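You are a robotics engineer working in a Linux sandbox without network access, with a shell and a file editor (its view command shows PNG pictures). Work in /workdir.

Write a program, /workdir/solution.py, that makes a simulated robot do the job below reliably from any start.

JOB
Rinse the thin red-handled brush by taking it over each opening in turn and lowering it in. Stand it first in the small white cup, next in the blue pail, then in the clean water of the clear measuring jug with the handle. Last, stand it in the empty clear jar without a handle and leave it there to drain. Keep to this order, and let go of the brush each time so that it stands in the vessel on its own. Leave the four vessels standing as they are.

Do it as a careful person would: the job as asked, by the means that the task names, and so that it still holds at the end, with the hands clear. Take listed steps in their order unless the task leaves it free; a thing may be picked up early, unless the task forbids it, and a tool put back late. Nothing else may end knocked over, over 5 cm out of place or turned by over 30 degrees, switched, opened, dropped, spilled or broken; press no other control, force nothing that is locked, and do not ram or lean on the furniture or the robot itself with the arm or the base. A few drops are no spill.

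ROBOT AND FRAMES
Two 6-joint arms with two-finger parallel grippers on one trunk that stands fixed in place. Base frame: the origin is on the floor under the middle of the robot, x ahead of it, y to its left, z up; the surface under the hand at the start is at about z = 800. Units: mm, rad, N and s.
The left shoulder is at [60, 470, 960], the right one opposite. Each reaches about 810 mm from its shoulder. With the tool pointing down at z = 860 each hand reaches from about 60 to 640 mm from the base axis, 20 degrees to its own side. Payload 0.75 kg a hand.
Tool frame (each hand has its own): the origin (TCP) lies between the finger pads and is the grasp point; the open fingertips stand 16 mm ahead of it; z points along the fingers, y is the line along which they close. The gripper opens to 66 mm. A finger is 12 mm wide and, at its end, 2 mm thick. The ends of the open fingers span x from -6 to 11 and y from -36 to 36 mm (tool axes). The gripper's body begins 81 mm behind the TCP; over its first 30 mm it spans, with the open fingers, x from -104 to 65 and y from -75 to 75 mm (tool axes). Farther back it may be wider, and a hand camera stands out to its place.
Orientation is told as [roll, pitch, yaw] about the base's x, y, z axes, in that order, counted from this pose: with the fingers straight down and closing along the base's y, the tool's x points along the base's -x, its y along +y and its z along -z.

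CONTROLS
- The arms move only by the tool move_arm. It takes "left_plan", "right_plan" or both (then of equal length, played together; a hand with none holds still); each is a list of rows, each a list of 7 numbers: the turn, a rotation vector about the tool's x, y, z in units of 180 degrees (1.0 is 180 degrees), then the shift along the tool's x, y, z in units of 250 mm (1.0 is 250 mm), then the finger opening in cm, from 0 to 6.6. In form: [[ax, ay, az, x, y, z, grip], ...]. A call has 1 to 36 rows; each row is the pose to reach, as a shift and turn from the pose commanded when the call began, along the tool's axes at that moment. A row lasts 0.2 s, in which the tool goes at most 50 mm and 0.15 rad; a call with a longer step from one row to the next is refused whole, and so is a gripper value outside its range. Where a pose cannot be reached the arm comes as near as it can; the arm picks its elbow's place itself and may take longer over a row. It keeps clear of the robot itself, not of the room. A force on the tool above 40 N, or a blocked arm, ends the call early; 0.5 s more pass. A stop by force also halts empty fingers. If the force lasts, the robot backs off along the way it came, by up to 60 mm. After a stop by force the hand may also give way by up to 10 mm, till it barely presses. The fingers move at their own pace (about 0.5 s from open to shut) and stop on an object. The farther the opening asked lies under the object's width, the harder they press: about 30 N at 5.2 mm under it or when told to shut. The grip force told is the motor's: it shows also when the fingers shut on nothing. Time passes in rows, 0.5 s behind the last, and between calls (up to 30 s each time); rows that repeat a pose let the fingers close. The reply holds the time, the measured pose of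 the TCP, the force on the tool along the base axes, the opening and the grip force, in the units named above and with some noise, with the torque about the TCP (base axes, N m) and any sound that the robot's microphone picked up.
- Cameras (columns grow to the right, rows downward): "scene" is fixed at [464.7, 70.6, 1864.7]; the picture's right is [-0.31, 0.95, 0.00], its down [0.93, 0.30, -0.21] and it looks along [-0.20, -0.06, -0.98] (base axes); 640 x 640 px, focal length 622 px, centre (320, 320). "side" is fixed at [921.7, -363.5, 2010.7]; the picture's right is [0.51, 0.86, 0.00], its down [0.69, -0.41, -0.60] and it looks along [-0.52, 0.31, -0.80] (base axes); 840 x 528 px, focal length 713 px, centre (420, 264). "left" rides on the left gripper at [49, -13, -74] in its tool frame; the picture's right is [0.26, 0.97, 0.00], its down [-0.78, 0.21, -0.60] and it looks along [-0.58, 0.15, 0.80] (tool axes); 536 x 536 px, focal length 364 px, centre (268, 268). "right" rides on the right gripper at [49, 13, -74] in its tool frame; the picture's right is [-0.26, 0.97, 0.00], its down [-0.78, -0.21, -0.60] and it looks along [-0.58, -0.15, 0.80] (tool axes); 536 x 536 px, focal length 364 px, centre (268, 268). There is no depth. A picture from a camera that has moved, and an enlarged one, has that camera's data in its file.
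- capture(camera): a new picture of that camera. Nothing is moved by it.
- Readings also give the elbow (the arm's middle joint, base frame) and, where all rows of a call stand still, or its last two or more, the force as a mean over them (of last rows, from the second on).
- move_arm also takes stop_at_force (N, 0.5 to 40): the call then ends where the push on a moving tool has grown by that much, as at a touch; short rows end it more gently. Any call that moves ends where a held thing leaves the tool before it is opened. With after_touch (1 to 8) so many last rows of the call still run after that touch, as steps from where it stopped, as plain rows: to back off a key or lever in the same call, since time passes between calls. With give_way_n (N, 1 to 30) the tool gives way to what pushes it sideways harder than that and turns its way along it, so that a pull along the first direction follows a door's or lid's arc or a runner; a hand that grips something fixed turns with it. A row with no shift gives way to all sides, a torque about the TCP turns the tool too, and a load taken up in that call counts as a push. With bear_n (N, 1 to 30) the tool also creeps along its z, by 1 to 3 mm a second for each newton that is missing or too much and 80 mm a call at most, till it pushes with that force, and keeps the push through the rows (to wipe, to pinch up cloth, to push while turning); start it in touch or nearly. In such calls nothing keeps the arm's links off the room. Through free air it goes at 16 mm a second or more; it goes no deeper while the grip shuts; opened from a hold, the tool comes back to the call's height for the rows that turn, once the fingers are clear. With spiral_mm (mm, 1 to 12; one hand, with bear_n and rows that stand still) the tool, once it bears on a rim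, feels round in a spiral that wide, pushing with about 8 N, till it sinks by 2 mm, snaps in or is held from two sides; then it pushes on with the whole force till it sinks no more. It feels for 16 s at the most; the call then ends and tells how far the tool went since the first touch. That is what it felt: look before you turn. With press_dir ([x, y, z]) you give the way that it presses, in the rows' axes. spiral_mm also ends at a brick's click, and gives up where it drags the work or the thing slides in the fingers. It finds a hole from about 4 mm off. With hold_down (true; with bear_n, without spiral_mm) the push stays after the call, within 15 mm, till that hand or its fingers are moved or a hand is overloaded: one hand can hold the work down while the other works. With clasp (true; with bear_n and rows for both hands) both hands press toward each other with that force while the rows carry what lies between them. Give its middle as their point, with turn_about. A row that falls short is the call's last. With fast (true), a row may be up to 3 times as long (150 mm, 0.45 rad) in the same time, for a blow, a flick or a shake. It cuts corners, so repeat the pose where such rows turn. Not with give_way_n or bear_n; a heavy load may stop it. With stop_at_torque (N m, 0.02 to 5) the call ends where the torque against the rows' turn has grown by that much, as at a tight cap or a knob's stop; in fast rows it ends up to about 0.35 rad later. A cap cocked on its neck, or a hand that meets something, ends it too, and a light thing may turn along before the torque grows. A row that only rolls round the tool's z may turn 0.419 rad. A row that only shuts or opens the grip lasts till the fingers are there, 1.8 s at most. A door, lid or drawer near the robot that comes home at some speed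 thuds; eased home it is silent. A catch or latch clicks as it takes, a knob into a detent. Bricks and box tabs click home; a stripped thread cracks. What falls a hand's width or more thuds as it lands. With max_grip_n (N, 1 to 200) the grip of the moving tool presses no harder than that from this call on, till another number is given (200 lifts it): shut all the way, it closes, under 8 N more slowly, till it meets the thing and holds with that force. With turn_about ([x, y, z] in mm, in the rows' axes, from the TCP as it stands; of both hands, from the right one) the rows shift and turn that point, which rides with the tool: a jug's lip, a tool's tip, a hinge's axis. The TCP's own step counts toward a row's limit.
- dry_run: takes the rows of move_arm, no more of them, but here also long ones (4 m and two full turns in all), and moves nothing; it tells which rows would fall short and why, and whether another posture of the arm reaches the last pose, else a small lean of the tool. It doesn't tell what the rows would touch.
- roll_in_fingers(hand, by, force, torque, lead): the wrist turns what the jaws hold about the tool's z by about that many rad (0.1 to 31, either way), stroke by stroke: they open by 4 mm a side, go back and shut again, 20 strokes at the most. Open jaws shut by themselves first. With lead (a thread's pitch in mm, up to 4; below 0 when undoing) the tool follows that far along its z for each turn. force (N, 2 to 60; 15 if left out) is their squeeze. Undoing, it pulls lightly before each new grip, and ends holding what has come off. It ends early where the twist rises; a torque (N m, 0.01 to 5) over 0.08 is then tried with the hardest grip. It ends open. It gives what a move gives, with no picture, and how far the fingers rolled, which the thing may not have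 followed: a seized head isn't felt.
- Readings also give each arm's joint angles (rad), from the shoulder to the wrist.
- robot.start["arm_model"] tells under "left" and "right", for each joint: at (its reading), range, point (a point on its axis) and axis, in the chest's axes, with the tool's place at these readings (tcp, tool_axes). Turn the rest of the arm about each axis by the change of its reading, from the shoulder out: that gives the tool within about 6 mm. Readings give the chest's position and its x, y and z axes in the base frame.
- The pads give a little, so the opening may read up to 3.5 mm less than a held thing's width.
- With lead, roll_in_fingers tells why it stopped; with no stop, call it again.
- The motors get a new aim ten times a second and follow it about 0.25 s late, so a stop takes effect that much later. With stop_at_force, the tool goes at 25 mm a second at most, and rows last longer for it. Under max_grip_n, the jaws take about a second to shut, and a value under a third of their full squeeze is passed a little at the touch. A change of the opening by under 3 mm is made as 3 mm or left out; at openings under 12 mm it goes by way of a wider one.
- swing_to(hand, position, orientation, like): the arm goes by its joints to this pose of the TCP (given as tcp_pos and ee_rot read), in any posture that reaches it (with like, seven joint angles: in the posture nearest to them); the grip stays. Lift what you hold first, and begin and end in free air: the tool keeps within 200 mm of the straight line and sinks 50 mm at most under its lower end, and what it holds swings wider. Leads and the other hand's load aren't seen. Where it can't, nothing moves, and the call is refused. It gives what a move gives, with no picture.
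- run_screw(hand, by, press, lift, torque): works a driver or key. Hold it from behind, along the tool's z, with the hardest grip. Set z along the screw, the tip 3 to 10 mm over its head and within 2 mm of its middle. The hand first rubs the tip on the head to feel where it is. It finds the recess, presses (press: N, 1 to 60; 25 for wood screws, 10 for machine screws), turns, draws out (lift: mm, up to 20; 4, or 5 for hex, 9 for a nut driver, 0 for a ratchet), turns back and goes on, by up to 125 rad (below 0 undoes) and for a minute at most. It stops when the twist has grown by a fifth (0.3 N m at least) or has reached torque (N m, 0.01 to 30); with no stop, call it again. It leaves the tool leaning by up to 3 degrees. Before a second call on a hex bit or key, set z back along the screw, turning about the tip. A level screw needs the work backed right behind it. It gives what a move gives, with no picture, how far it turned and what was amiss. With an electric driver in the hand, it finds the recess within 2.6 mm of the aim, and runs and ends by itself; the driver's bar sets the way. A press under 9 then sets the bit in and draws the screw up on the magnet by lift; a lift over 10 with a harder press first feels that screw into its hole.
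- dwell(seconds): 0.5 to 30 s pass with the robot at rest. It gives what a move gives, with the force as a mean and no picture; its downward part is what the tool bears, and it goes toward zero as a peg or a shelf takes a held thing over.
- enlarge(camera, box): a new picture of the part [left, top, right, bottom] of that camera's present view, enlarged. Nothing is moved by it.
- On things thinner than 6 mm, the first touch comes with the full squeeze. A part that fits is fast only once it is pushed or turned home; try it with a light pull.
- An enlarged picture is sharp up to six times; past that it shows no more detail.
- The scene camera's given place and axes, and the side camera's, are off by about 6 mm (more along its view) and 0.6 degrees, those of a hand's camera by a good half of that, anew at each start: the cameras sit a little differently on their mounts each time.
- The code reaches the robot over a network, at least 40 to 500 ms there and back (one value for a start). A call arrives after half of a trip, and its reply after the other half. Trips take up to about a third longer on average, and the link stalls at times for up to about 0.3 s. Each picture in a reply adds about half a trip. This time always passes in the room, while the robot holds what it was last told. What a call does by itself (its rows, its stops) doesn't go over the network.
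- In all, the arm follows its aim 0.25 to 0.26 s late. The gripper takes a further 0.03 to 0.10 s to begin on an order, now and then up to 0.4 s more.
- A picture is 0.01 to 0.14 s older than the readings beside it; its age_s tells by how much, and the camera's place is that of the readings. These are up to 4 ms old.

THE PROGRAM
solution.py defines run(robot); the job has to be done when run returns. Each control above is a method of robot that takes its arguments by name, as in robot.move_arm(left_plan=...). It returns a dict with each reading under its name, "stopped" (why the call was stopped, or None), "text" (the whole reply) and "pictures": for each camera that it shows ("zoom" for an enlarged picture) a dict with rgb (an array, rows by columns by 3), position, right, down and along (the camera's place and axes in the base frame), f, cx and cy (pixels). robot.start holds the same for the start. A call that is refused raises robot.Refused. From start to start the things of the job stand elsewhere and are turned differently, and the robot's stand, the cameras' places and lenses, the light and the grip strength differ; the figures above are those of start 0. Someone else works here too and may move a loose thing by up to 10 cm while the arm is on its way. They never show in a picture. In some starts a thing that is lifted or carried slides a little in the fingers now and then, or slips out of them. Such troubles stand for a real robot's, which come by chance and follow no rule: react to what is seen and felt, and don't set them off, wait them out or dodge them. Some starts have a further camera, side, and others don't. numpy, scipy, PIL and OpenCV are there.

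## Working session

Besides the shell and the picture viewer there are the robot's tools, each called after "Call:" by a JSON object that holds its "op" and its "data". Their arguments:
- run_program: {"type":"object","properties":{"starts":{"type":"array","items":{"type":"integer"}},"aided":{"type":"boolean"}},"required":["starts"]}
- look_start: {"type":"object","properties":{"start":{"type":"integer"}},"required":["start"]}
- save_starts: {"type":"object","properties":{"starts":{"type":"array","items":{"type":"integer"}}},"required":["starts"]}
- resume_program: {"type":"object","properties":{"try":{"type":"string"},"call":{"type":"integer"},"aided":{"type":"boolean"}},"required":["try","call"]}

Start 0 reads:
clock: 0.0
left_tcp_pos: [270.0, 107.7, 1156.6]
left_ee_rot: [0.011, 0.005, 0.0]
left_ft_force: [-0.1, -1.0, -0.7]
left_wrist_torque: [-0.05, 0.0, 0.0]
left_gripper_width: 66.0
left_finger_force: 0.1
left_joint angles: [1.045, 0.321, 0.0, 0.801, 0.0, 2.032, 1.045]
left_elbow: [135.9, 338.9, 1225.9]
right_tcp_pos: [263.2, -121.5, 1155.8]
right_ee_rot: [-0.012, 0.007, 0.002]
right_ft_force: [0.2, 1.6, 0.4]
right_wrist_torque: [0.04, -0.01, -0.01]
right_gripper_width: 66.0
right_finger_force: 0.0
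right_joint angles: [1.042, 0.244, 0.0, 0.918, 0.0, 1.993, 1.04]
right_elbow: [125.9, -357.0, 1237.1]
chest position: [0.1, 0.1, 959.9]
chest axes: [[1.0, 0.0004, 0.0], [-0.0004, 1.0, 0.0], [0.0, 0.0, 1.0]]
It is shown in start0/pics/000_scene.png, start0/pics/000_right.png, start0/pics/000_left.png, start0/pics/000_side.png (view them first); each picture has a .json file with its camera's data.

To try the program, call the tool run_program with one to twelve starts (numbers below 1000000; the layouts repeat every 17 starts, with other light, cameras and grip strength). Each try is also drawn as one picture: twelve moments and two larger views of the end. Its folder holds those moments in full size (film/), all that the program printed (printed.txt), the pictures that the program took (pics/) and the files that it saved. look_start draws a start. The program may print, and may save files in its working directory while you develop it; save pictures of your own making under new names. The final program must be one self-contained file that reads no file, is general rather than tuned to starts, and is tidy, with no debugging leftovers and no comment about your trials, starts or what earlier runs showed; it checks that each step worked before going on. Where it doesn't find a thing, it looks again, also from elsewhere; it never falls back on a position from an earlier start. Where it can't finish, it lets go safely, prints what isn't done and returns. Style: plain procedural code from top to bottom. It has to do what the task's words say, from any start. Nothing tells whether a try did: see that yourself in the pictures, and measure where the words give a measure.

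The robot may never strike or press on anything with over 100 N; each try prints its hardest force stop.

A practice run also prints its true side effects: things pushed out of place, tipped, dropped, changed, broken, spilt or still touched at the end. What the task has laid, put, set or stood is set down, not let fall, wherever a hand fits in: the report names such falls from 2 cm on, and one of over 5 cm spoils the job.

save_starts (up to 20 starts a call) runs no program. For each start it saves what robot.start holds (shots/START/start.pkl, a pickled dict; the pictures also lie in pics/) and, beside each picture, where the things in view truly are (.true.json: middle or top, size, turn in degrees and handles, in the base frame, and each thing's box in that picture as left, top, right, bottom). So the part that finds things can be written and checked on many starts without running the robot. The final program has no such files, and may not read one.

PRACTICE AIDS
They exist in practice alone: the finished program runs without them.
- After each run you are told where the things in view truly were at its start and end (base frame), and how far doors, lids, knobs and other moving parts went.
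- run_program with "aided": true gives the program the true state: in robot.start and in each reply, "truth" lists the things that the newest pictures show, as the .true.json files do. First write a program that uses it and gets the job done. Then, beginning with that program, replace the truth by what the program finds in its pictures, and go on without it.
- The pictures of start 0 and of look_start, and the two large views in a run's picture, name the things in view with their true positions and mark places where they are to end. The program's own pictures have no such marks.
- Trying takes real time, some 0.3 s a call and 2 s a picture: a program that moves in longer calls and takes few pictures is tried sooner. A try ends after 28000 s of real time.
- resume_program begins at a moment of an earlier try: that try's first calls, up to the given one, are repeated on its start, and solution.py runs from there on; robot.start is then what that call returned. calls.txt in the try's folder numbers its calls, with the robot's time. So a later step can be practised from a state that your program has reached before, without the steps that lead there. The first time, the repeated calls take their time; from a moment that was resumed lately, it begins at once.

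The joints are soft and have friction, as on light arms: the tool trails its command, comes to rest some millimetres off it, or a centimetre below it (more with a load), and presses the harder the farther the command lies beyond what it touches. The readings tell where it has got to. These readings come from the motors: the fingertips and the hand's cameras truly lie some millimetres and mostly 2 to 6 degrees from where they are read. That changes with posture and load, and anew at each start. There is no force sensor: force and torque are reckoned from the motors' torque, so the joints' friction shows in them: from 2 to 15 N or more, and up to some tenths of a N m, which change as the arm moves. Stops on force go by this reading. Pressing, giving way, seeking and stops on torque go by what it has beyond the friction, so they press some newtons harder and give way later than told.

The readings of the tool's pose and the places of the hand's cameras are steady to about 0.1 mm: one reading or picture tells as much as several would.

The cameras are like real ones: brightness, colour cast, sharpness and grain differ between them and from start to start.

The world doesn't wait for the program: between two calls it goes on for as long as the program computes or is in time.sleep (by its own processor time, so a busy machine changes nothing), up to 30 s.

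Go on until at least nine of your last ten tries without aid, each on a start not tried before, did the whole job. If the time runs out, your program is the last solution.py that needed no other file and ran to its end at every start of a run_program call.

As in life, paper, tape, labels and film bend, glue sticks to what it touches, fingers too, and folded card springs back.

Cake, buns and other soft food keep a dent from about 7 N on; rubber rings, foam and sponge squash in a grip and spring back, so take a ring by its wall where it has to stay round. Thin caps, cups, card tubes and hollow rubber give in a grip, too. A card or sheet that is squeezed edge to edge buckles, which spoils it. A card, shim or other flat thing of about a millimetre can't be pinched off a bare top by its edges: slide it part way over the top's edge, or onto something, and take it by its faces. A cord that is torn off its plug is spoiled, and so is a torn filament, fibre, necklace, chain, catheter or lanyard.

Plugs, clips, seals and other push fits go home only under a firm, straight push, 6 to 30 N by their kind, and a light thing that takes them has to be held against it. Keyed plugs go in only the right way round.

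```bash
cd /workdir; ls -laR . | head -50; cat start0/pics/*.json; nproc; free -g; python3 -c "import sys, numpy, scipy, cv2, PIL; print(sys.version, numpy.__version__, scipy.__version__, cv2.__version__, PIL.__version__)"; pip list 2>/dev/null
```

```text
.:
total 16
drwxr-xr-x  4 agent agent 4096 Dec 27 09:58 .
drwxr-xr-x 22 root  root  4096 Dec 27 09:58 ..
drwxr-xr-x  2 agent agent 4096 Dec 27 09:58 pics
drwxr-xr-x  3 agent agent 4096 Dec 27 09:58 start0

./pics:
total 8
drwxr-xr-x 2 agent agent 4096 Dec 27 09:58 .
drwxr-xr-x 4 agent agent 4096 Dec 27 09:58 ..

./start0:
total 12
drwxr-xr-x 3 agent agent 4096 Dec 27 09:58 .
drwxr-xr-x 4 agent agent 4096 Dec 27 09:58 ..
drwxr-xr-x 2 agent agent 4096 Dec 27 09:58 pics

./start0/pics:
total 1960
drwxr-xr-x 2 agent agent   4096 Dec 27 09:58 .
drwxr-xr-x 3 agent agent   4096 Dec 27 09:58 ..
-rw-r--r-- 1 agent agent    193 Jan  1  1970 000_left.json
-rw-r--r-- 1 agent agent 417067 Jan  1  1970 000_left.png
-rw-r--r-- 1 agent agent    199 Jan  1  1970 000_right.json
-rw-r--r-- 1 agent agent 406128 Jan  1  1970 000_right.png
-rw-r--r-- 1 agent agent    194 Jan  1  1970 000_scene.json
-rw-r--r-- 1 agent agent 508605 Jan  1  1970 000_scene.png
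-rw-r--r-- 1 agent agent    196 Jan  1  1970 000_side.json
-rw-r--r-- 1 agent agent 639949 Jan  1  1970 000_side.png
{"position": [221.4, 94.2, 1230.4], "right": [-0.256, 0.9666, 0.0101], "down": [0.7776, 0.1997, 0.5962], "along": [0.5743, 0.1604, -0.8028], "f": 364.1, "cx": 268.0, "cy": 268.0, "age_s": 0.04}{"position": [215.6, -108.8, 1229.2], "right": [0.2551, 0.9668, -0.0127], "down": [0.7787, -0.1976, 0.5954], "along": [0.5732, -0.1618, -0.8033], "f": 364.1, "cx": 268.0, "cy": 268.0, "age_s": 0.039}{"position": [464.7, 70.6, 1864.7], "right": [-0.3053, 0.9523, 0.0], "down": [0.9311, 0.2985, -0.2095], "along": [-0.1995, -0.064, -0.9778], "f": 621.6, "cx": 320.0, "cy": 320.0, "age_s": 0.104}{"position": [921.7, -363.5, 2010.7], "right": [0.5093, 0.8606, 0.0], "down": [0.6888, -0.4076, -0.5995], "along": [-0.5159, 0.3053, -0.8004], "f": 712.8, "cx": 420.0, "cy": 264.0, "age_s": 0.106}2
               total        used        free      shared  buff/cache   available
Mem:               3           0           3           0           0           3
Swap:              0           0           0
3.13.15 (main, Aug  5 2026, 12:25:43) [GCC 15.3.0] 2.3.5 1.16.1 4.12.0 12.3.0
```

View /workdir/start0/pics/000_scene.png

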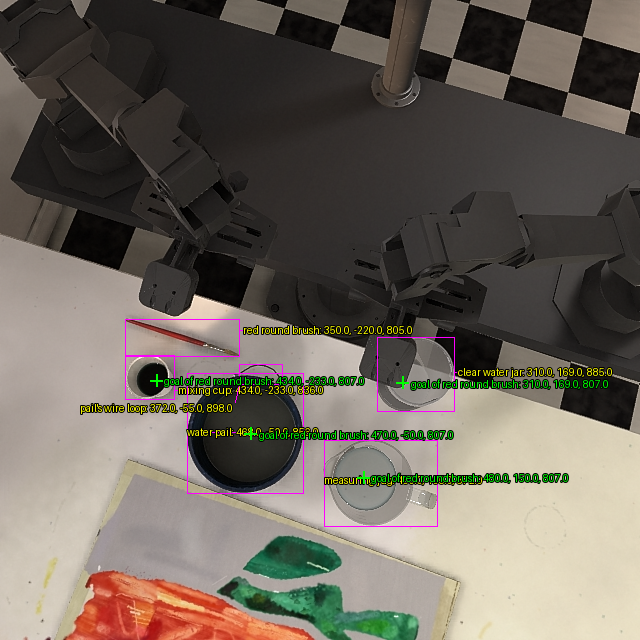

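View /workdir/start0/pics/000_side.png

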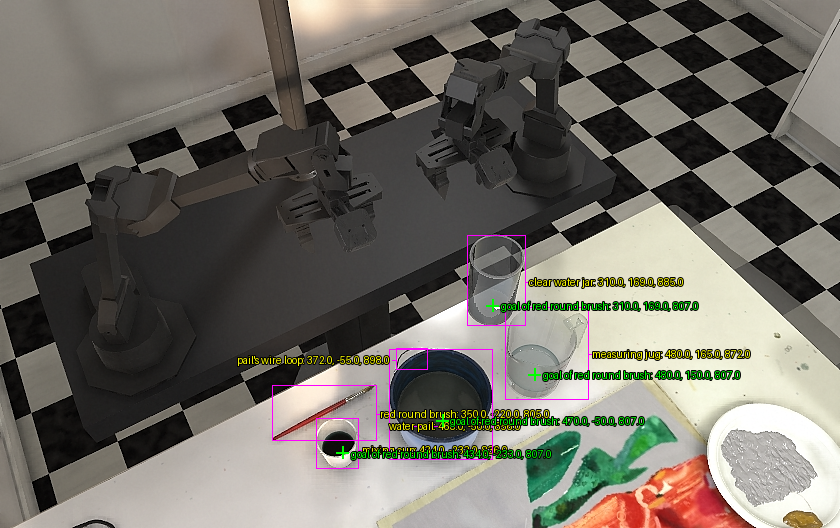

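View /workdir/start0/pics/000_left.png

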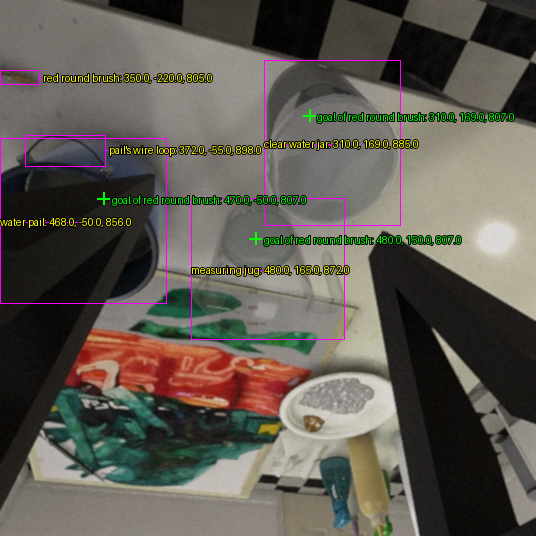

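View /workdir/start0/pics/000_right.png

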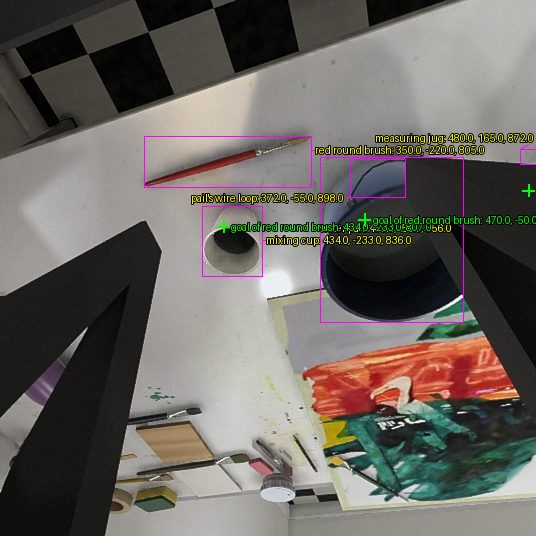

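Call:
{"op": "save_starts", "data": {"starts": [0,1,2,3,4,5,6,7,8,9,10,11,12,13,14,15,16]}}

```text
shots/0: start.pkl, pics/000_scene.true.json, pics/000_right.true.json, pics/000_left.true.json, pics/000_side.true.json
shots/1: start.pkl, pics/000_scene.true.json, pics/000_right.true.json, pics/000_left.true.json, pics/000_side.true.json
shots/2: start.pkl, pics/000_scene.true.json, pics/000_right.true.json, pics/000_left.true.json, pics/000_side.true.json
shots/3: start.pkl, pics/000_scene.true.json, pics/000_right.true.json, pics/000_left.true.json, pics/000_side.true.json
shots/4: start.pkl, pics/000_scene.true.json, pics/000_right.true.json, pics/000_left.true.json, pics/000_side.true.json
shots/5: start.pkl, pics/000_scene.true.json, pics/000_right.true.json, pics/000_left.true.json, pics/000_side.true.json
shots/6: start.pkl, pics/000_scene.true.json, pics/000_right.true.json, pics/000_left.true.json, pics/000_side.true.json
shots/7: start.pkl, pics/000_scene.true.json, pics/000_right.true.json, pics/000_left.true.json, pics/000_side.true.json
shots/8: start.pkl, pics/000_scene.true.json, pics/000_right.true.json, pics/000_left.true.json, pics/000_side.true.json
shots/9: start.pkl, pics/000_scene.true.json, pics/000_right.true.json, pics/000_left.true.json, pics/000_side.true.json
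shots/10: start.pkl, pics/000_scene.true.json, pics/000_right.true.json, pics/000_left.true.json, pics/000_side.true.json
shots/11: start.pkl, pics/000_scene.true.json, pics/000_right.true.json, pics/000_left.true.json, pics/000_side.true.json
shots/12: start.pkl, pics/000_scene.true.json, pics/000_right.true.json, pics/000_left.true.json, pics/000_side.true.json
shots/13: start.pkl, pics/000_scene.true.json, pics/000_right.true.json, pics/000_left.true.json, pics/000_side.true.json
shots/14: start.pkl, pics/000_scene.true.json, pics/000_right.true.json, pics/000_left.true.json, pics/000_side.true.json
shots/15: start.pkl, pics/000_scene.true.json, pics/000_right.true.json, pics/000_left.true.json, pics/000_side.true.json
shots/16: start.pkl, pics/000_scene.true.json, pics/000_right.true.json, pics/000_left.true.json, pics/000_side.true.json
```

```bash
cd /workdir; ls shots/*/pics | head -40; cat shots/0/pics/000_scene.true.json; echo; python3 -c "
import pickle, numpy as np
s=pickle.load(open('shots/0/start.pkl','rb'))
def show(d,ind=0):
    for k,v in d.items():
        if isinstance(v,dict):
            print(' '*ind+k); show(v,ind+2)
        elif isinstance(v,np.ndarray) and v.size>20: print(' '*ind+k, v.shape, v.dtype)
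        else: print(' '*ind+k, repr(v))
show(s)
"
```

```text
shots/0/pics:
000_left.json
000_left.png
000_left.true.json
000_right.json
000_right.png
000_right.true.json
000_scene.json
000_scene.png
000_scene.true.json
000_side.json
000_side.png
000_side.true.json

shots/1/pics:
000_left.json
000_left.png
000_left.true.json
000_right.json
000_right.png
000_right.true.json
000_scene.json
000_scene.png
000_scene.true.json
000_side.json
000_side.png
000_side.true.json

shots/10/pics:
000_left.json
000_left.png
000_left.true.json
000_right.json
000_right.png
000_right.true.json
000_scene.json
000_scene.png
000_scene.true.json
000_side.json
000_side.png
{"time_s": 0.0, "things": [{"name": "red round brush", "centre": [350.0, -220.0, 805.0], "size": [210.0, 10.0, 10.0], "yaw": 90.0, "tilt": 1, "foot_top_z": [798.0, 812.0], "box": [125, 319, 239, 356]}, {"name": "mixing cup", "centre": [434.0, -233.0, 836.0], "size": [71.0, 69.0, 71.0], "yaw": 59.0, "tilt": 0, "foot_top_z": [800.0, 871.0], "box": [125, 355, 174, 399]}, {"name": "water pail", "centre": [468.0, -50.0, 856.0], "size": [168.0, 172.0, 112.0], "yaw": 90.0, "tilt": 0, "foot_top_z": [800.0, 912.0], "box": [187, 373, 303, 493]}, {"name": "measuring jug", "centre": [480.0, 165.0, 872.0], "size": [173.0, 120.0, 145.0], "yaw": 90.0, "tilt": 0, "foot_top_z": [800.0, 945.0], "handles": [[480.0, 245.0, 880.0]], "box": [324, 440, 437, 526]}, {"name": "clear water jar", "centre": [310.0, 169.0, 885.0], "size": [98.0, 96.0, 170.0], "yaw": 101.0, "tilt": 0, "foot_top_z": [800.0, 970.0], "box": [377, 337, 454, 411]}, {"name": "pail's wire loop", "centre": [372.0, -55.0, 898.0], "moves": "turns", "axis": [-0.07, 1.0, 0.0], "pivot": [391.0, -92.0, 898.0], "now": -0.0, "shut_open": [0.0, 85.0], "box": [239, 364, 282, 384]}]}
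stopped None
text 'clock: 0.0\nleft_tcp_pos: [270.0, 107.7, 1156.6]\nleft_ee_rot: [0.011, 0.005, 0.0]\nleft_ft_force: [-0.1, -1.0, -0.7]\nleft_wrist_torque: [-0.05, 0.0, 0.0]\nleft_gripper_width: 66.0\nleft_finger_force: 0.1\nleft_joint angles: [1.045, 0.321, 0.0, 0.801, 0.0, 2.032, 1.045]\nleft_elbow: [135.9, 338.9, 1225.9]\nright_tcp_pos: [263.2, -121.5, 1155.8]\nright_ee_rot: [-0.012, 0.007, 0.002]\nright_ft_force: [0.2, 1.6, 0.4]\nright_wrist_torque: [0.04, -0.01, -0.01]\nright_gripper_width: 66.0\nright_finger_force: 0.0\nright_joint angles: [1.042, 0.244, 0.0, 0.918, 0.0, 1.993, 1.04]\nright_elbow: [125.9, -357.0, 1237.1]\nchest position: [0.1, 0.1, 959.9]\nchest axes: [[1.0, 0.0004, 0.0], [-0.0004, 1.0, 0.0], [0.0, 0.0, 1.0]]'
clock 0.0
left_tcp_pos [270.0, 107.7, 1156.6]
left_ee_rot [0.011, 0.005, 0.0]
left_ft_force [-0.1, -1.0, -0.7]
left_wrist_torque [-0.05, 0.0, 0.0]
left_gripper_width 66.0
left_finger_force 0.1
left_joint angles [1.045, 0.321, 0.0, 0.801, 0.0, 2.032, 1.045]
left_elbow [135.9, 338.9, 1225.9]
right_tcp_pos [263.2, -121.5, 1155.8]
right_ee_rot [-0.012, 0.007, 0.002]
right_ft_force [0.2, 1.6, 0.4]
right_wrist_torque [0.04, -0.01, -0.01]
right_gripper_width 66.0
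right_finger_force 0.0
right_joint angles [1.042, 0.244, 0.0, 0.918, 0.0, 1.993, 1.04]
right_elbow [125.9, -357.0, 1237.1]
chest position [0.1, 0.1, 959.9]
chest axes [[1.0, 0.0004, 0.0], [-0.0004, 1.0, 0.0], [0.0, 0.0, 1.0]]
pictures
  scene
    position array([ 464.7,   70.6, 1864.7])
    right array([-0.3053,  0.9523,  0.    ])
    down array([ 0.9311,  0.2985, -0.2095])
    along array([-0.1995, -0.064 , -0.9778])
    f 621.6
    cx 320.0
    cy 320.0
    age_s 0.104
    rgb (640, 640, 3) uint8
  right
    position array([ 215.6, -108.8, 1229.2])
    right array([ 0.2551,  0.9668, -0.0127])
    down array([ 0.7787, -0.1976,  0.5954])
    along array([ 0.5732, -0.1618, -0.8033])
    f 364.1
    cx 268.0
    cy 268.0
    age_s 0.039
    rgb (536, 536, 3) uint8
  left
    position array([ 221.4,   94.2, 1230.4])
    right array([-0.256 ,  0.9666,  0.0101])
    down array([0.7776, 0.1997, 0.5962])
    along array([ 0.5743,  0.1604, -0.8028])
    f 364.1
    cx 268.0
    cy 268.0
    age_s 0.04
    rgb (536, 536, 3) uint8
  side
    position array([ 921.7, -363.5, 2010.7])
    right array([0.5093, 0.8606, 0.    ])
    down array([ 0.6888, -0.4076, -0.5995])
    along array([-0.5159,  0.3053, -0.8004])
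    f 712.8
    cx 420.0
    cy 264.0
    age_s 0.106
    rgb (528, 840, 3) uint8
arm_model
  left
    at [1.0458, 0.32027, 0.0, 0.80128, 0.0, 2.03139, 1.04528]
    range [[-3.05433, 3.05433], [-1.81514, 1.22173], [0.0, 0.0], [0.03491, 3.10669], [-3.05433, 3.05433], [-1.8326, 2.19911], [-3.05433, 3.05433]]
    point [[60.0, 470.0, -48.0], [60.0, 470.0, 0.0], [60.0, 470.0, 0.0], [135.7, 339.4, 266.0], [226.0, 183.5, 352.8], [271.1, 105.5, 396.3], [270.5, 106.5, 291.5]]
    axis [[0.0, 0.0, -1.0], [0.8653, 0.5012, 0.0], [0.0, 0.0, 0.0], [0.8653, 0.5012, 0.0], [-0.4515, 0.7795, -0.4343], [0.8653, 0.5012, 0.0], [0.0057, -0.0098, 0.9999]]
    slides [False, False, False, False, False, False, False]
    tcp [270.1, 107.5, 196.5]
    tool_axes [[-1.0, -0.0004, 0.0049], [-0.0003, 1.0, 0.0098], [-0.0049, 0.0098, -0.9999]]
  right
    at [1.04266, 0.24504, 0.0, 0.91769, 0.00017, 1.99264, 1.04039]
    range [[-3.05433, 3.05433], [-1.81514, 1.22173], [0.0, 0.0], [0.03491, 3.10669], [-3.05433, 3.05433], [-1.8326, 2.19911], [-3.05433, 3.05433]]
    point [[60.0, -470.0, -48.1], [60.0, -470.0, 0.0], [60.0, -470.0, 0.0], [125.8, -357.2, 276.6], [218.3, -198.7, 356.0], [264.6, -119.4, 395.6], [263.8, -120.6, 290.9]]
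    axis [[0.0, 0.0, 1.0], [-0.8638, 0.5039, 0.0], [0.0, 0.0, 0.0], [-0.8638, 0.5039, 0.0], [0.4625, 0.7928, 0.3968], [-0.8638, 0.5038, 0.0002], [-0.0072, -0.0118, -0.9999]]
    slides [False, False, False, False, False, False, False]
    tcp [263.2, -121.7, 195.9]
    tool_axes [[-1.0, -0.0015, 0.0064], [-0.0016, 0.9999, -0.0118], [-0.0064, -0.0118, -0.9999]]
```

```bash
cd /workdir; mkdir -p dev; cat > dev/ls.py <<'E'
import json,pickle,glob,sys,numpy as np
from PIL import Image, ImageDraw
ids=[int(a) for a in sys.argv[1:]] or range(17)
for i in ids:
    s=pickle.load(open(f'shots/{i}/start.pkl','rb'))
    T={}
    for f in glob.glob(f'shots/{i}/pics/*.true.json'):
        for t in json.load(open(f))['things']: T[t['name']]=t
    print('==',i, list(s['pictures']), s['left_tcp_pos'], s['right_tcp_pos'], s['chest position'], s['arm_model']['left']['point'][1], s['pictures']['scene']['position'], s['pictures']['scene']['f'], s['pictures']['scene']['rgb'].shape, s['pictures']['left']['f'],s['pictures']['left']['rgb'].shape)
    for n,t in T.items():
        print('   ',n,t['centre'],t.get('size'),t.get('yaw'),t.get('foot_top_z'),t.get('handles',''), t.get('now',''))
E
python3 dev/ls.py
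python3 -c "
from PIL import Image
for k in range(0,17,6):
    W=Image.new('RGB',(1920,1280))
    for j,i in enumerate(range(k,min(k+6,17))):
        W.paste(Image.open(f'shots/{i}/pics/000_scene.png'),((j%3)*640,(j//3)*640))
    W.save(f'dev/scenes{k}.png')
"
```

```text
== 0 ['scene', 'right', 'left', 'side'] [270.0, 107.7, 1156.6] [263.2, -121.5, 1155.8] [0.1, 0.1, 959.9] [60.0, 470.0, 0.0] [ 464.7   70.6 1864.7] 621.6 (640, 640, 3) 364.1 (536, 536, 3)
    red round brush [350.0, -220.0, 805.0] [210.0, 10.0, 10.0] 90.0 [798.0, 812.0]  
    mixing cup [434.0, -233.0, 836.0] [71.0, 69.0, 71.0] 59.0 [800.0, 871.0]  
    water pail [468.0, -50.0, 856.0] [168.0, 172.0, 112.0] 90.0 [800.0, 912.0]  
    measuring jug [480.0, 165.0, 872.0] [173.0, 120.0, 145.0] 90.0 [800.0, 945.0] [[480.0, 245.0, 880.0]] 
    clear water jar [310.0, 169.0, 885.0] [98.0, 96.0, 170.0] 101.0 [800.0, 970.0]  
    pail's wire loop [372.0, -55.0, 898.0] None None None  -0.0
== 1 ['scene', 'right', 'left', 'side'] [257.8, 134.0, 1156.4] [277.9, -84.3, 1156.4] [-0.1, -0.1, 960.0] [60.0, 470.0, 0.0] [ 592.7   75.1 1884.1] 633.3 (640, 640, 3) 364.1 (536, 536, 3)
    red round brush [300.0, -120.0, 805.0] [210.0, 10.0, 10.0] 90.0 [798.0, 812.0]  
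    mixing cup [434.0, -262.0, 836.0] [71.0, 69.0, 71.0] 173.0 [800.0, 871.0]  
    water pail [418.0, 50.0, 856.0] [168.0, 172.0, 112.0] 90.0 [800.0, 912.0]  
    measuring jug [419.0, 304.0, 872.0] [173.0, 120.0, 145.0] 111.0 [800.0, 945.0] [[391.0, 379.0, 880.0]] 
    clear water jar [259.0, 243.0, 885.0] [98.0, 96.0, 170.0] -5.0 [800.0, 970.0]  
    pail's wire loop [322.0, 45.0, 898.0] None None None  -0.0
== 2 ['scene', 'right', 'left', 'side'] [268.3, 110.7, 1156.9] [296.0, -194.8, 1157.3] [-0.0, -0.1, 960.0] [60.0, 470.0, 0.0] [ 447.1 -387.8 2156.2] 879.2 (640, 640, 3) 364.1 (536, 536, 3)
    red round brush [300.0, -220.0, 805.0] [210.0, 10.0, 10.0] 90.0 [798.0, 812.0]  
    mixing cup [396.0, -194.0, 836.0] [71.0, 69.0, 71.0] 15.0 [800.0, 871.0]  
    water pail [409.0, -36.0, 856.0] [168.0, 172.0, 112.0] -179.0 [800.0, 912.0]  
    measuring jug [430.0, 165.0, 872.0] [173.0, 120.0, 145.0] 90.0 [800.0, 945.0] [[430.0, 245.0, 880.0]] 
    clear water jar [275.0, 113.0, 885.0] [98.0, 96.0, 170.0] -3.0 [800.0, 970.0]  
    pail's wire loop [416.0, -132.0, 898.0] None None None  -0.0
== 3 ['scene', 'right', 'left', 'side'] [266.8, 114.7, 1157.0] [273.0, -98.2, 1156.4] [-0.0, -0.1, 960.1] [60.0, 470.0, 0.0] [ 411.  -210.1 1896.2] 620.4 (640, 640, 3) 364.1 (536, 536, 3)
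    red round brush [350.0, -170.0, 805.0] [210.0, 10.0, 10.0] 90.0 [798.0, 812.0]  
    mixing cup [427.0, -288.0, 836.0] [71.0, 69.0, 71.0] 154.0 [800.0, 871.0]  
    water pail [468.0, 0.0, 856.0] [168.0, 172.0, 112.0] 90.0 [800.0, 912.0]  
    measuring jug [418.0, 301.0, 872.0] [173.0, 120.0, 145.0] -33.0 [800.0, 945.0] [[486.0, 258.0, 880.0]] 
    clear water jar [330.0, 120.0, 885.0] [98.0, 96.0, 170.0] 90.0 [800.0, 970.0]  
    pail's wire loop [372.0, -5.0, 898.0] None None None  -0.0
== 4 ['scene', 'right', 'left', 'side'] [265.3, 118.8, 1156.3] [261.2, -126.3, 1156.6] [-0.1, -0.1, 960.0] [60.0, 470.0, 0.0] [ 670.1 -293.9 2163.6] 842.8 (640, 640, 3) 364.1 (536, 536, 3)
    red round brush [350.0, -220.0, 805.0] [210.0, 10.0, 10.0] 90.0 [798.0, 812.0]  
    mixing cup [519.0, -214.0, 836.0] [71.0, 69.0, 71.0] -55.0 [800.0, 871.0]  
    water pail [468.0, -50.0, 856.0] [168.0, 172.0, 112.0] 90.0 [800.0, 912.0]  
    measuring jug [449.0, 237.0, 872.0] [173.0, 120.0, 145.0] -91.0 [800.0, 945.0] [[448.0, 157.0, 880.0]] 
    clear water jar [306.0, 78.0, 885.0] [98.0, 96.0, 170.0] 86.0 [800.0, 970.0]  
    pail's wire loop [372.0, -55.0, 898.0] None None None  -0.0
== 5 ['scene', 'right', 'left', 'side'] [274.6, 95.4, 1155.4] [264.7, -119.7, 1156.3] [0.0, -0.2, 959.9] [60.0, 470.0, 0.0] [ 409.8  112.8 2287.8] 879.2 (640, 640, 3) 364.1 (536, 536, 3)
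    red round brush [350.0, -170.0, 805.0] [210.0, 10.0, 10.0] 90.0 [798.0, 812.0]  
    mixing cup [486.0, -231.0, 836.0] [71.0, 69.0, 71.0] -20.0 [800.0, 871.0]  
    water pail [468.0, 0.0, 856.0] [168.0, 172.0, 112.0] 90.0 [800.0, 912.0]  
    measuring jug [460.0, 312.0, 872.0] [173.0, 120.0, 145.0] 53.0 [800.0, 945.0] [[508.0, 376.0, 880.0]] 
    clear water jar [330.0, 120.0, 885.0] [98.0, 96.0, 170.0] 90.0 [800.0, 970.0]  
    pail's wire loop [372.0, -5.0, 898.0] None None None  -0.0
== 6 ['scene', 'right', 'left', 'side'] [265.6, 117.4, 1156.4] [270.9, -103.0, 1156.8] [0.1, 0.0, 960.1] [60.0, 470.0, 0.0] [ 553.1 -330.1 1863.7] 555.2 (640, 640, 3) 364.1 (536, 536, 3)
    red round brush [400.0, -170.0, 805.0] [210.0, 10.0, 10.0] 90.0 [798.0, 812.0]  
    mixing cup [573.0, -299.0, 836.0] [71.0, 69.0, 71.0] 108.0 [800.0, 871.0]  
    water pail [518.0, 0.0, 856.0] [168.0, 172.0, 112.0] 90.0 [800.0, 912.0]  
    measuring jug [530.0, 215.0, 872.0] [173.0, 120.0, 145.0] 90.0 [800.0, 945.0] [[530.0, 295.0, 880.0]] 
    clear water jar [387.0, 196.0, 885.0] [98.0, 96.0, 170.0] -75.0 [800.0, 970.0]  
    pail's wire loop [422.0, -5.0, 898.0] None None None  -0.0
== 7 ['scene', 'right', 'left', 'side'] [303.0, 184.4, 1157.1] [280.0, -76.4, 1156.2] [-0.0, -0.3, 960.2] [60.0, 470.0, 0.0] [ 564.3  242.4 1866.5] 840.1 (640, 640, 3) 364.1 (536, 536, 3)
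    red round brush [350.0, -170.0, 805.0] [210.0, 10.0, 10.0] 90.0 [798.0, 812.0]  
    mixing cup [414.0, -176.0, 836.0] [71.0, 69.0, 71.0] 87.0 [800.0, 871.0]  
    water pail [468.0, 0.0, 856.0] [168.0, 172.0, 112.0] 90.0 [800.0, 912.0]  
    measuring jug [425.0, 319.0, 872.0] [173.0, 120.0, 145.0] -77.0 [800.0, 945.0] [[443.0, 240.0, 880.0]] 
    clear water jar [330.0, 120.0, 885.0] [98.0, 96.0, 170.0] 90.0 [800.0, 970.0]  
    pail's wire loop [372.0, -5.0, 898.0] None None None  -0.0
== 8 ['scene', 'right', 'left', 'side'] [277.5, 86.1, 1155.9] [266.6, -114.0, 1156.3] [-0.0, -0.2, 960.1] [60.0, 470.0, 0.0] [ 631.4  141.2 1840.8] 628.0 (640, 640, 3) 364.1 (536, 536, 3)
    red round brush [350.0, -170.0, 805.0] [210.0, 10.0, 10.0] 90.0 [798.0, 812.0]  
    mixing cup [442.0, -247.0, 836.0] [71.0, 69.0, 71.0] -141.0 [800.0, 871.0]  
    water pail [468.0, 0.0, 856.0] [168.0, 172.0, 112.0] 90.0 [800.0, 912.0]  
    measuring jug [430.0, 281.0, 872.0] [173.0, 120.0, 145.0] 170.0 [800.0, 945.0] [[350.0, 294.0, 880.0]] 
    clear water jar [330.0, 120.0, 885.0] [98.0, 96.0, 170.0] 90.0 [800.0, 970.0]  
    pail's wire loop [372.0, -5.0, 898.0] None None None  -0.0
== 9 ['scene', 'right', 'left', 'side'] [300.7, 187.9, 1157.1] [279.0, -82.2, 1156.7] [-0.2, -0.1, 959.9] [60.0, 470.0, 0.0] [ 534.3  112.  2240.9] 879.2 (640, 640, 3) 364.1 (536, 536, 3)
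    red round brush [350.0, -120.0, 805.0] [210.0, 10.0, 10.0] 90.0 [798.0, 812.0]  
    mixing cup [425.0, -185.0, 836.0] [71.0, 69.0, 71.0] -128.0 [800.0, 871.0]  
    water pail [468.0, 50.0, 856.0] [168.0, 172.0, 112.0] 90.0 [800.0, 912.0]  
    measuring jug [410.0, 337.0, 872.0] [173.0, 120.0, 145.0] 146.0 [800.0, 945.0] [[343.0, 382.0, 880.0]] 
    clear water jar [314.0, 171.0, 885.0] [98.0, 96.0, 170.0] 173.0 [800.0, 970.0]  
    pail's wire loop [372.0, 45.0, 898.0] None None None  -0.0
== 10 ['scene', 'right', 'left', 'side'] [300.0, 470.5, 1158.3] [287.5, -207.0, 1157.5] [0.0, 0.2, 959.9] [60.0, 470.0, 0.0] [ 366.2  167.9 1974.3] 710.4 (640, 640, 3) 364.1 (536, 536, 3)
    red round brush [350.0, -270.0, 805.0] [210.0, 10.0, 10.0] 90.0 [798.0, 812.0]  
    mixing cup [438.0, -338.0, 836.0] [71.0, 69.0, 71.0] -173.0 [800.0, 871.0]  
    water pail [468.0, -100.0, 856.0] [168.0, 172.0, 112.0] 90.0 [800.0, 912.0]  
    measuring jug [483.0, 214.0, 872.0] [173.0, 120.0, 145.0] 78.0 [800.0, 945.0] [[499.0, 292.0, 880.0]] 
    clear water jar [336.0, 130.0, 885.0] [98.0, 96.0, 170.0] -3.0 [800.0, 970.0]  
    pail's wire loop [372.0, -105.0, 898.0] None None None  -0.0
== 11 ['scene', 'right', 'left', 'side'] [303.1, 184.2, 1157.1] [271.6, -101.7, 1155.9] [0.2, 0.0, 960.0] [60.0, 470.0, 0.0] [ 299.   131.3 1929.9] 540.4 (640, 640, 3) 364.1 (536, 536, 3)
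    red round brush [300.0, -120.0, 805.0] [210.0, 10.0, 10.0] 90.0 [798.0, 812.0]  
    mixing cup [478.0, -215.0, 836.0] [71.0, 69.0, 71.0] 33.0 [800.0, 871.0]  
    water pail [418.0, 50.0, 856.0] [168.0, 172.0, 112.0] 90.0 [800.0, 912.0]  
    measuring jug [430.0, 265.0, 872.0] [173.0, 120.0, 145.0] 90.0 [800.0, 945.0] [[430.0, 345.0, 880.0]] 
    clear water jar [270.0, 232.0, 885.0] [98.0, 96.0, 170.0] -148.0 [800.0, 970.0]  
    pail's wire loop [322.0, 45.0, 898.0] None None None  -0.0
== 12 ['scene', 'right', 'left', 'side'] [262.1, 125.0, 1156.9] [273.9, -96.0, 1155.7] [0.1, -0.2, 960.1] [60.0, 470.0, 0.0] [ 523.4  -77.  1870.6] 609.1 (640, 640, 3) 364.1 (536, 536, 3)
    red round brush [400.0, -170.0, 805.0] [210.0, 10.0, 10.0] 90.0 [798.0, 812.0]  
    mixing cup [485.0, -244.0, 836.0] [71.0, 69.0, 71.0] 126.0 [800.0, 871.0]  
    water pail [518.0, 0.0, 856.0] [168.0, 172.0, 112.0] 90.0 [800.0, 912.0]  
    measuring jug [518.0, 254.0, 872.0] [173.0, 120.0, 145.0] -175.0 [800.0, 945.0] [[438.0, 247.0, 880.0]] 
    clear water jar [380.0, 120.0, 885.0] [98.0, 96.0, 170.0] 90.0 [800.0, 970.0]  
    pail's wire loop [422.0, -5.0, 898.0] None None None  -0.0
== 13 ['scene', 'right', 'left', 'side'] [255.5, 138.3, 1156.6] [300.7, -470.0, 1158.1] [-0.1, -0.1, 960.0] [60.0, 470.0, 0.0] [ 641.8  -31.  1916.8] 473.6 (640, 640, 3) 364.1 (536, 536, 3)
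    red round brush [350.0, -120.0, 805.0] [210.0, 10.0, 10.0] 90.0 [798.0, 812.0]  
    mixing cup [434.0, -88.0, 836.0] [71.0, 69.0, 71.0] 9.0 [800.0, 871.0]  
    water pail [468.0, 50.0, 856.0] [168.0, 172.0, 112.0] 90.0 [800.0, 912.0]  
    measuring jug [491.0, 343.0, 872.0] [173.0, 120.0, 145.0] 97.0 [800.0, 945.0] [[481.0, 422.0, 880.0]] 
    clear water jar [321.0, 233.0, 885.0] [98.0, 96.0, 170.0] -3.0 [800.0, 970.0]  
    pail's wire loop [372.0, 45.0, 898.0] None None None  -0.0
    hair dryer cord [434.0, -675.0, 807.0] None None None  
== 14 ['scene', 'right', 'left', 'side'] [255.7, 137.6, 1156.5] [260.6, -128.4, 1178.6] [0.1, -0.0, 959.7] [60.0, 470.0, 0.0] [ 473.3    4.2 1886.4] 659.6 (640, 640, 3) 364.1 (536, 536, 3)
    red round brush [300.0, -170.0, 805.0] [210.0, 10.0, 10.0] 90.0 [798.0, 812.0]  
    mixing cup [456.0, -189.0, 836.0] [71.0, 69.0, 71.0] 99.0 [800.0, 871.0]  
    water pail [418.0, 0.0, 856.0] [168.0, 172.0, 112.0] 90.0 [800.0, 912.0]  
    measuring jug [392.0, 312.0, 872.0] [173.0, 120.0, 145.0] 158.0 [800.0, 945.0] [[318.0, 341.0, 880.0]] 
    clear water jar [280.0, 120.0, 885.0] [98.0, 96.0, 170.0] 90.0 [800.0, 970.0]  
    pail's wire loop [322.0, -5.0, 898.0] None None None  -0.0
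== 15 ['scene', 'right', 'left', 'side'] [271.2, 103.8, 1156.0] [259.2, -130.9, 1156.7] [0.0, 0.2, 960.0] [60.0, 470.0, 0.0] [ 718.   287.  2143.6] 879.2 (640, 640, 3) 364.1 (536, 536, 3)
    red round brush [400.0, -170.0, 805.0] [210.0, 10.0, 10.0] 90.0 [798.0, 812.0]  
    mixing cup [511.0, -238.0, 836.0] [71.0, 69.0, 71.0] 36.0 [800.0, 871.0]  
    water pail [521.0, -34.0, 856.0] [168.0, 172.0, 112.0] -94.0 [800.0, 912.0]  
    measuring jug [557.0, 192.0, 872.0] [173.0, 120.0, 145.0] 92.0 [800.0, 945.0] [[555.0, 272.0, 880.0]] 
    clear water jar [368.0, 164.0, 885.0] [98.0, 96.0, 170.0] -104.0 [800.0, 970.0]  
== 16 ['scene', 'right', 'left', 'side'] [300.7, 187.4, 1157.1] [274.4, -94.3, 1155.7] [-0.1, -0.1, 959.9] [60.0, 470.0, 0.0] [ 449.1  177.9 1918.3] 726.7 (640, 640, 3) 364.1 (536, 536, 3)
    red round brush [400.0, -120.0, 805.0] [210.0, 10.0, 10.0] 90.0 [798.0, 812.0]  
    mixing cup [500.0, -95.0, 836.0] [71.0, 69.0, 71.0] -70.0 [800.0, 871.0]  
    water pail [518.0, 50.0, 856.0] [168.0, 172.0, 112.0] 90.0 [800.0, 912.0]  
    measuring jug [460.0, 369.0, 872.0] [173.0, 120.0, 145.0] 124.0 [800.0, 945.0] [[415.0, 436.0, 880.0]] 
    clear water jar [360.0, 78.0, 885.0] [98.0, 96.0, 170.0] -9.0 [800.0, 970.0]  
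    pail's wire loop [422.0, 45.0, 898.0] None None None  -0.0
```

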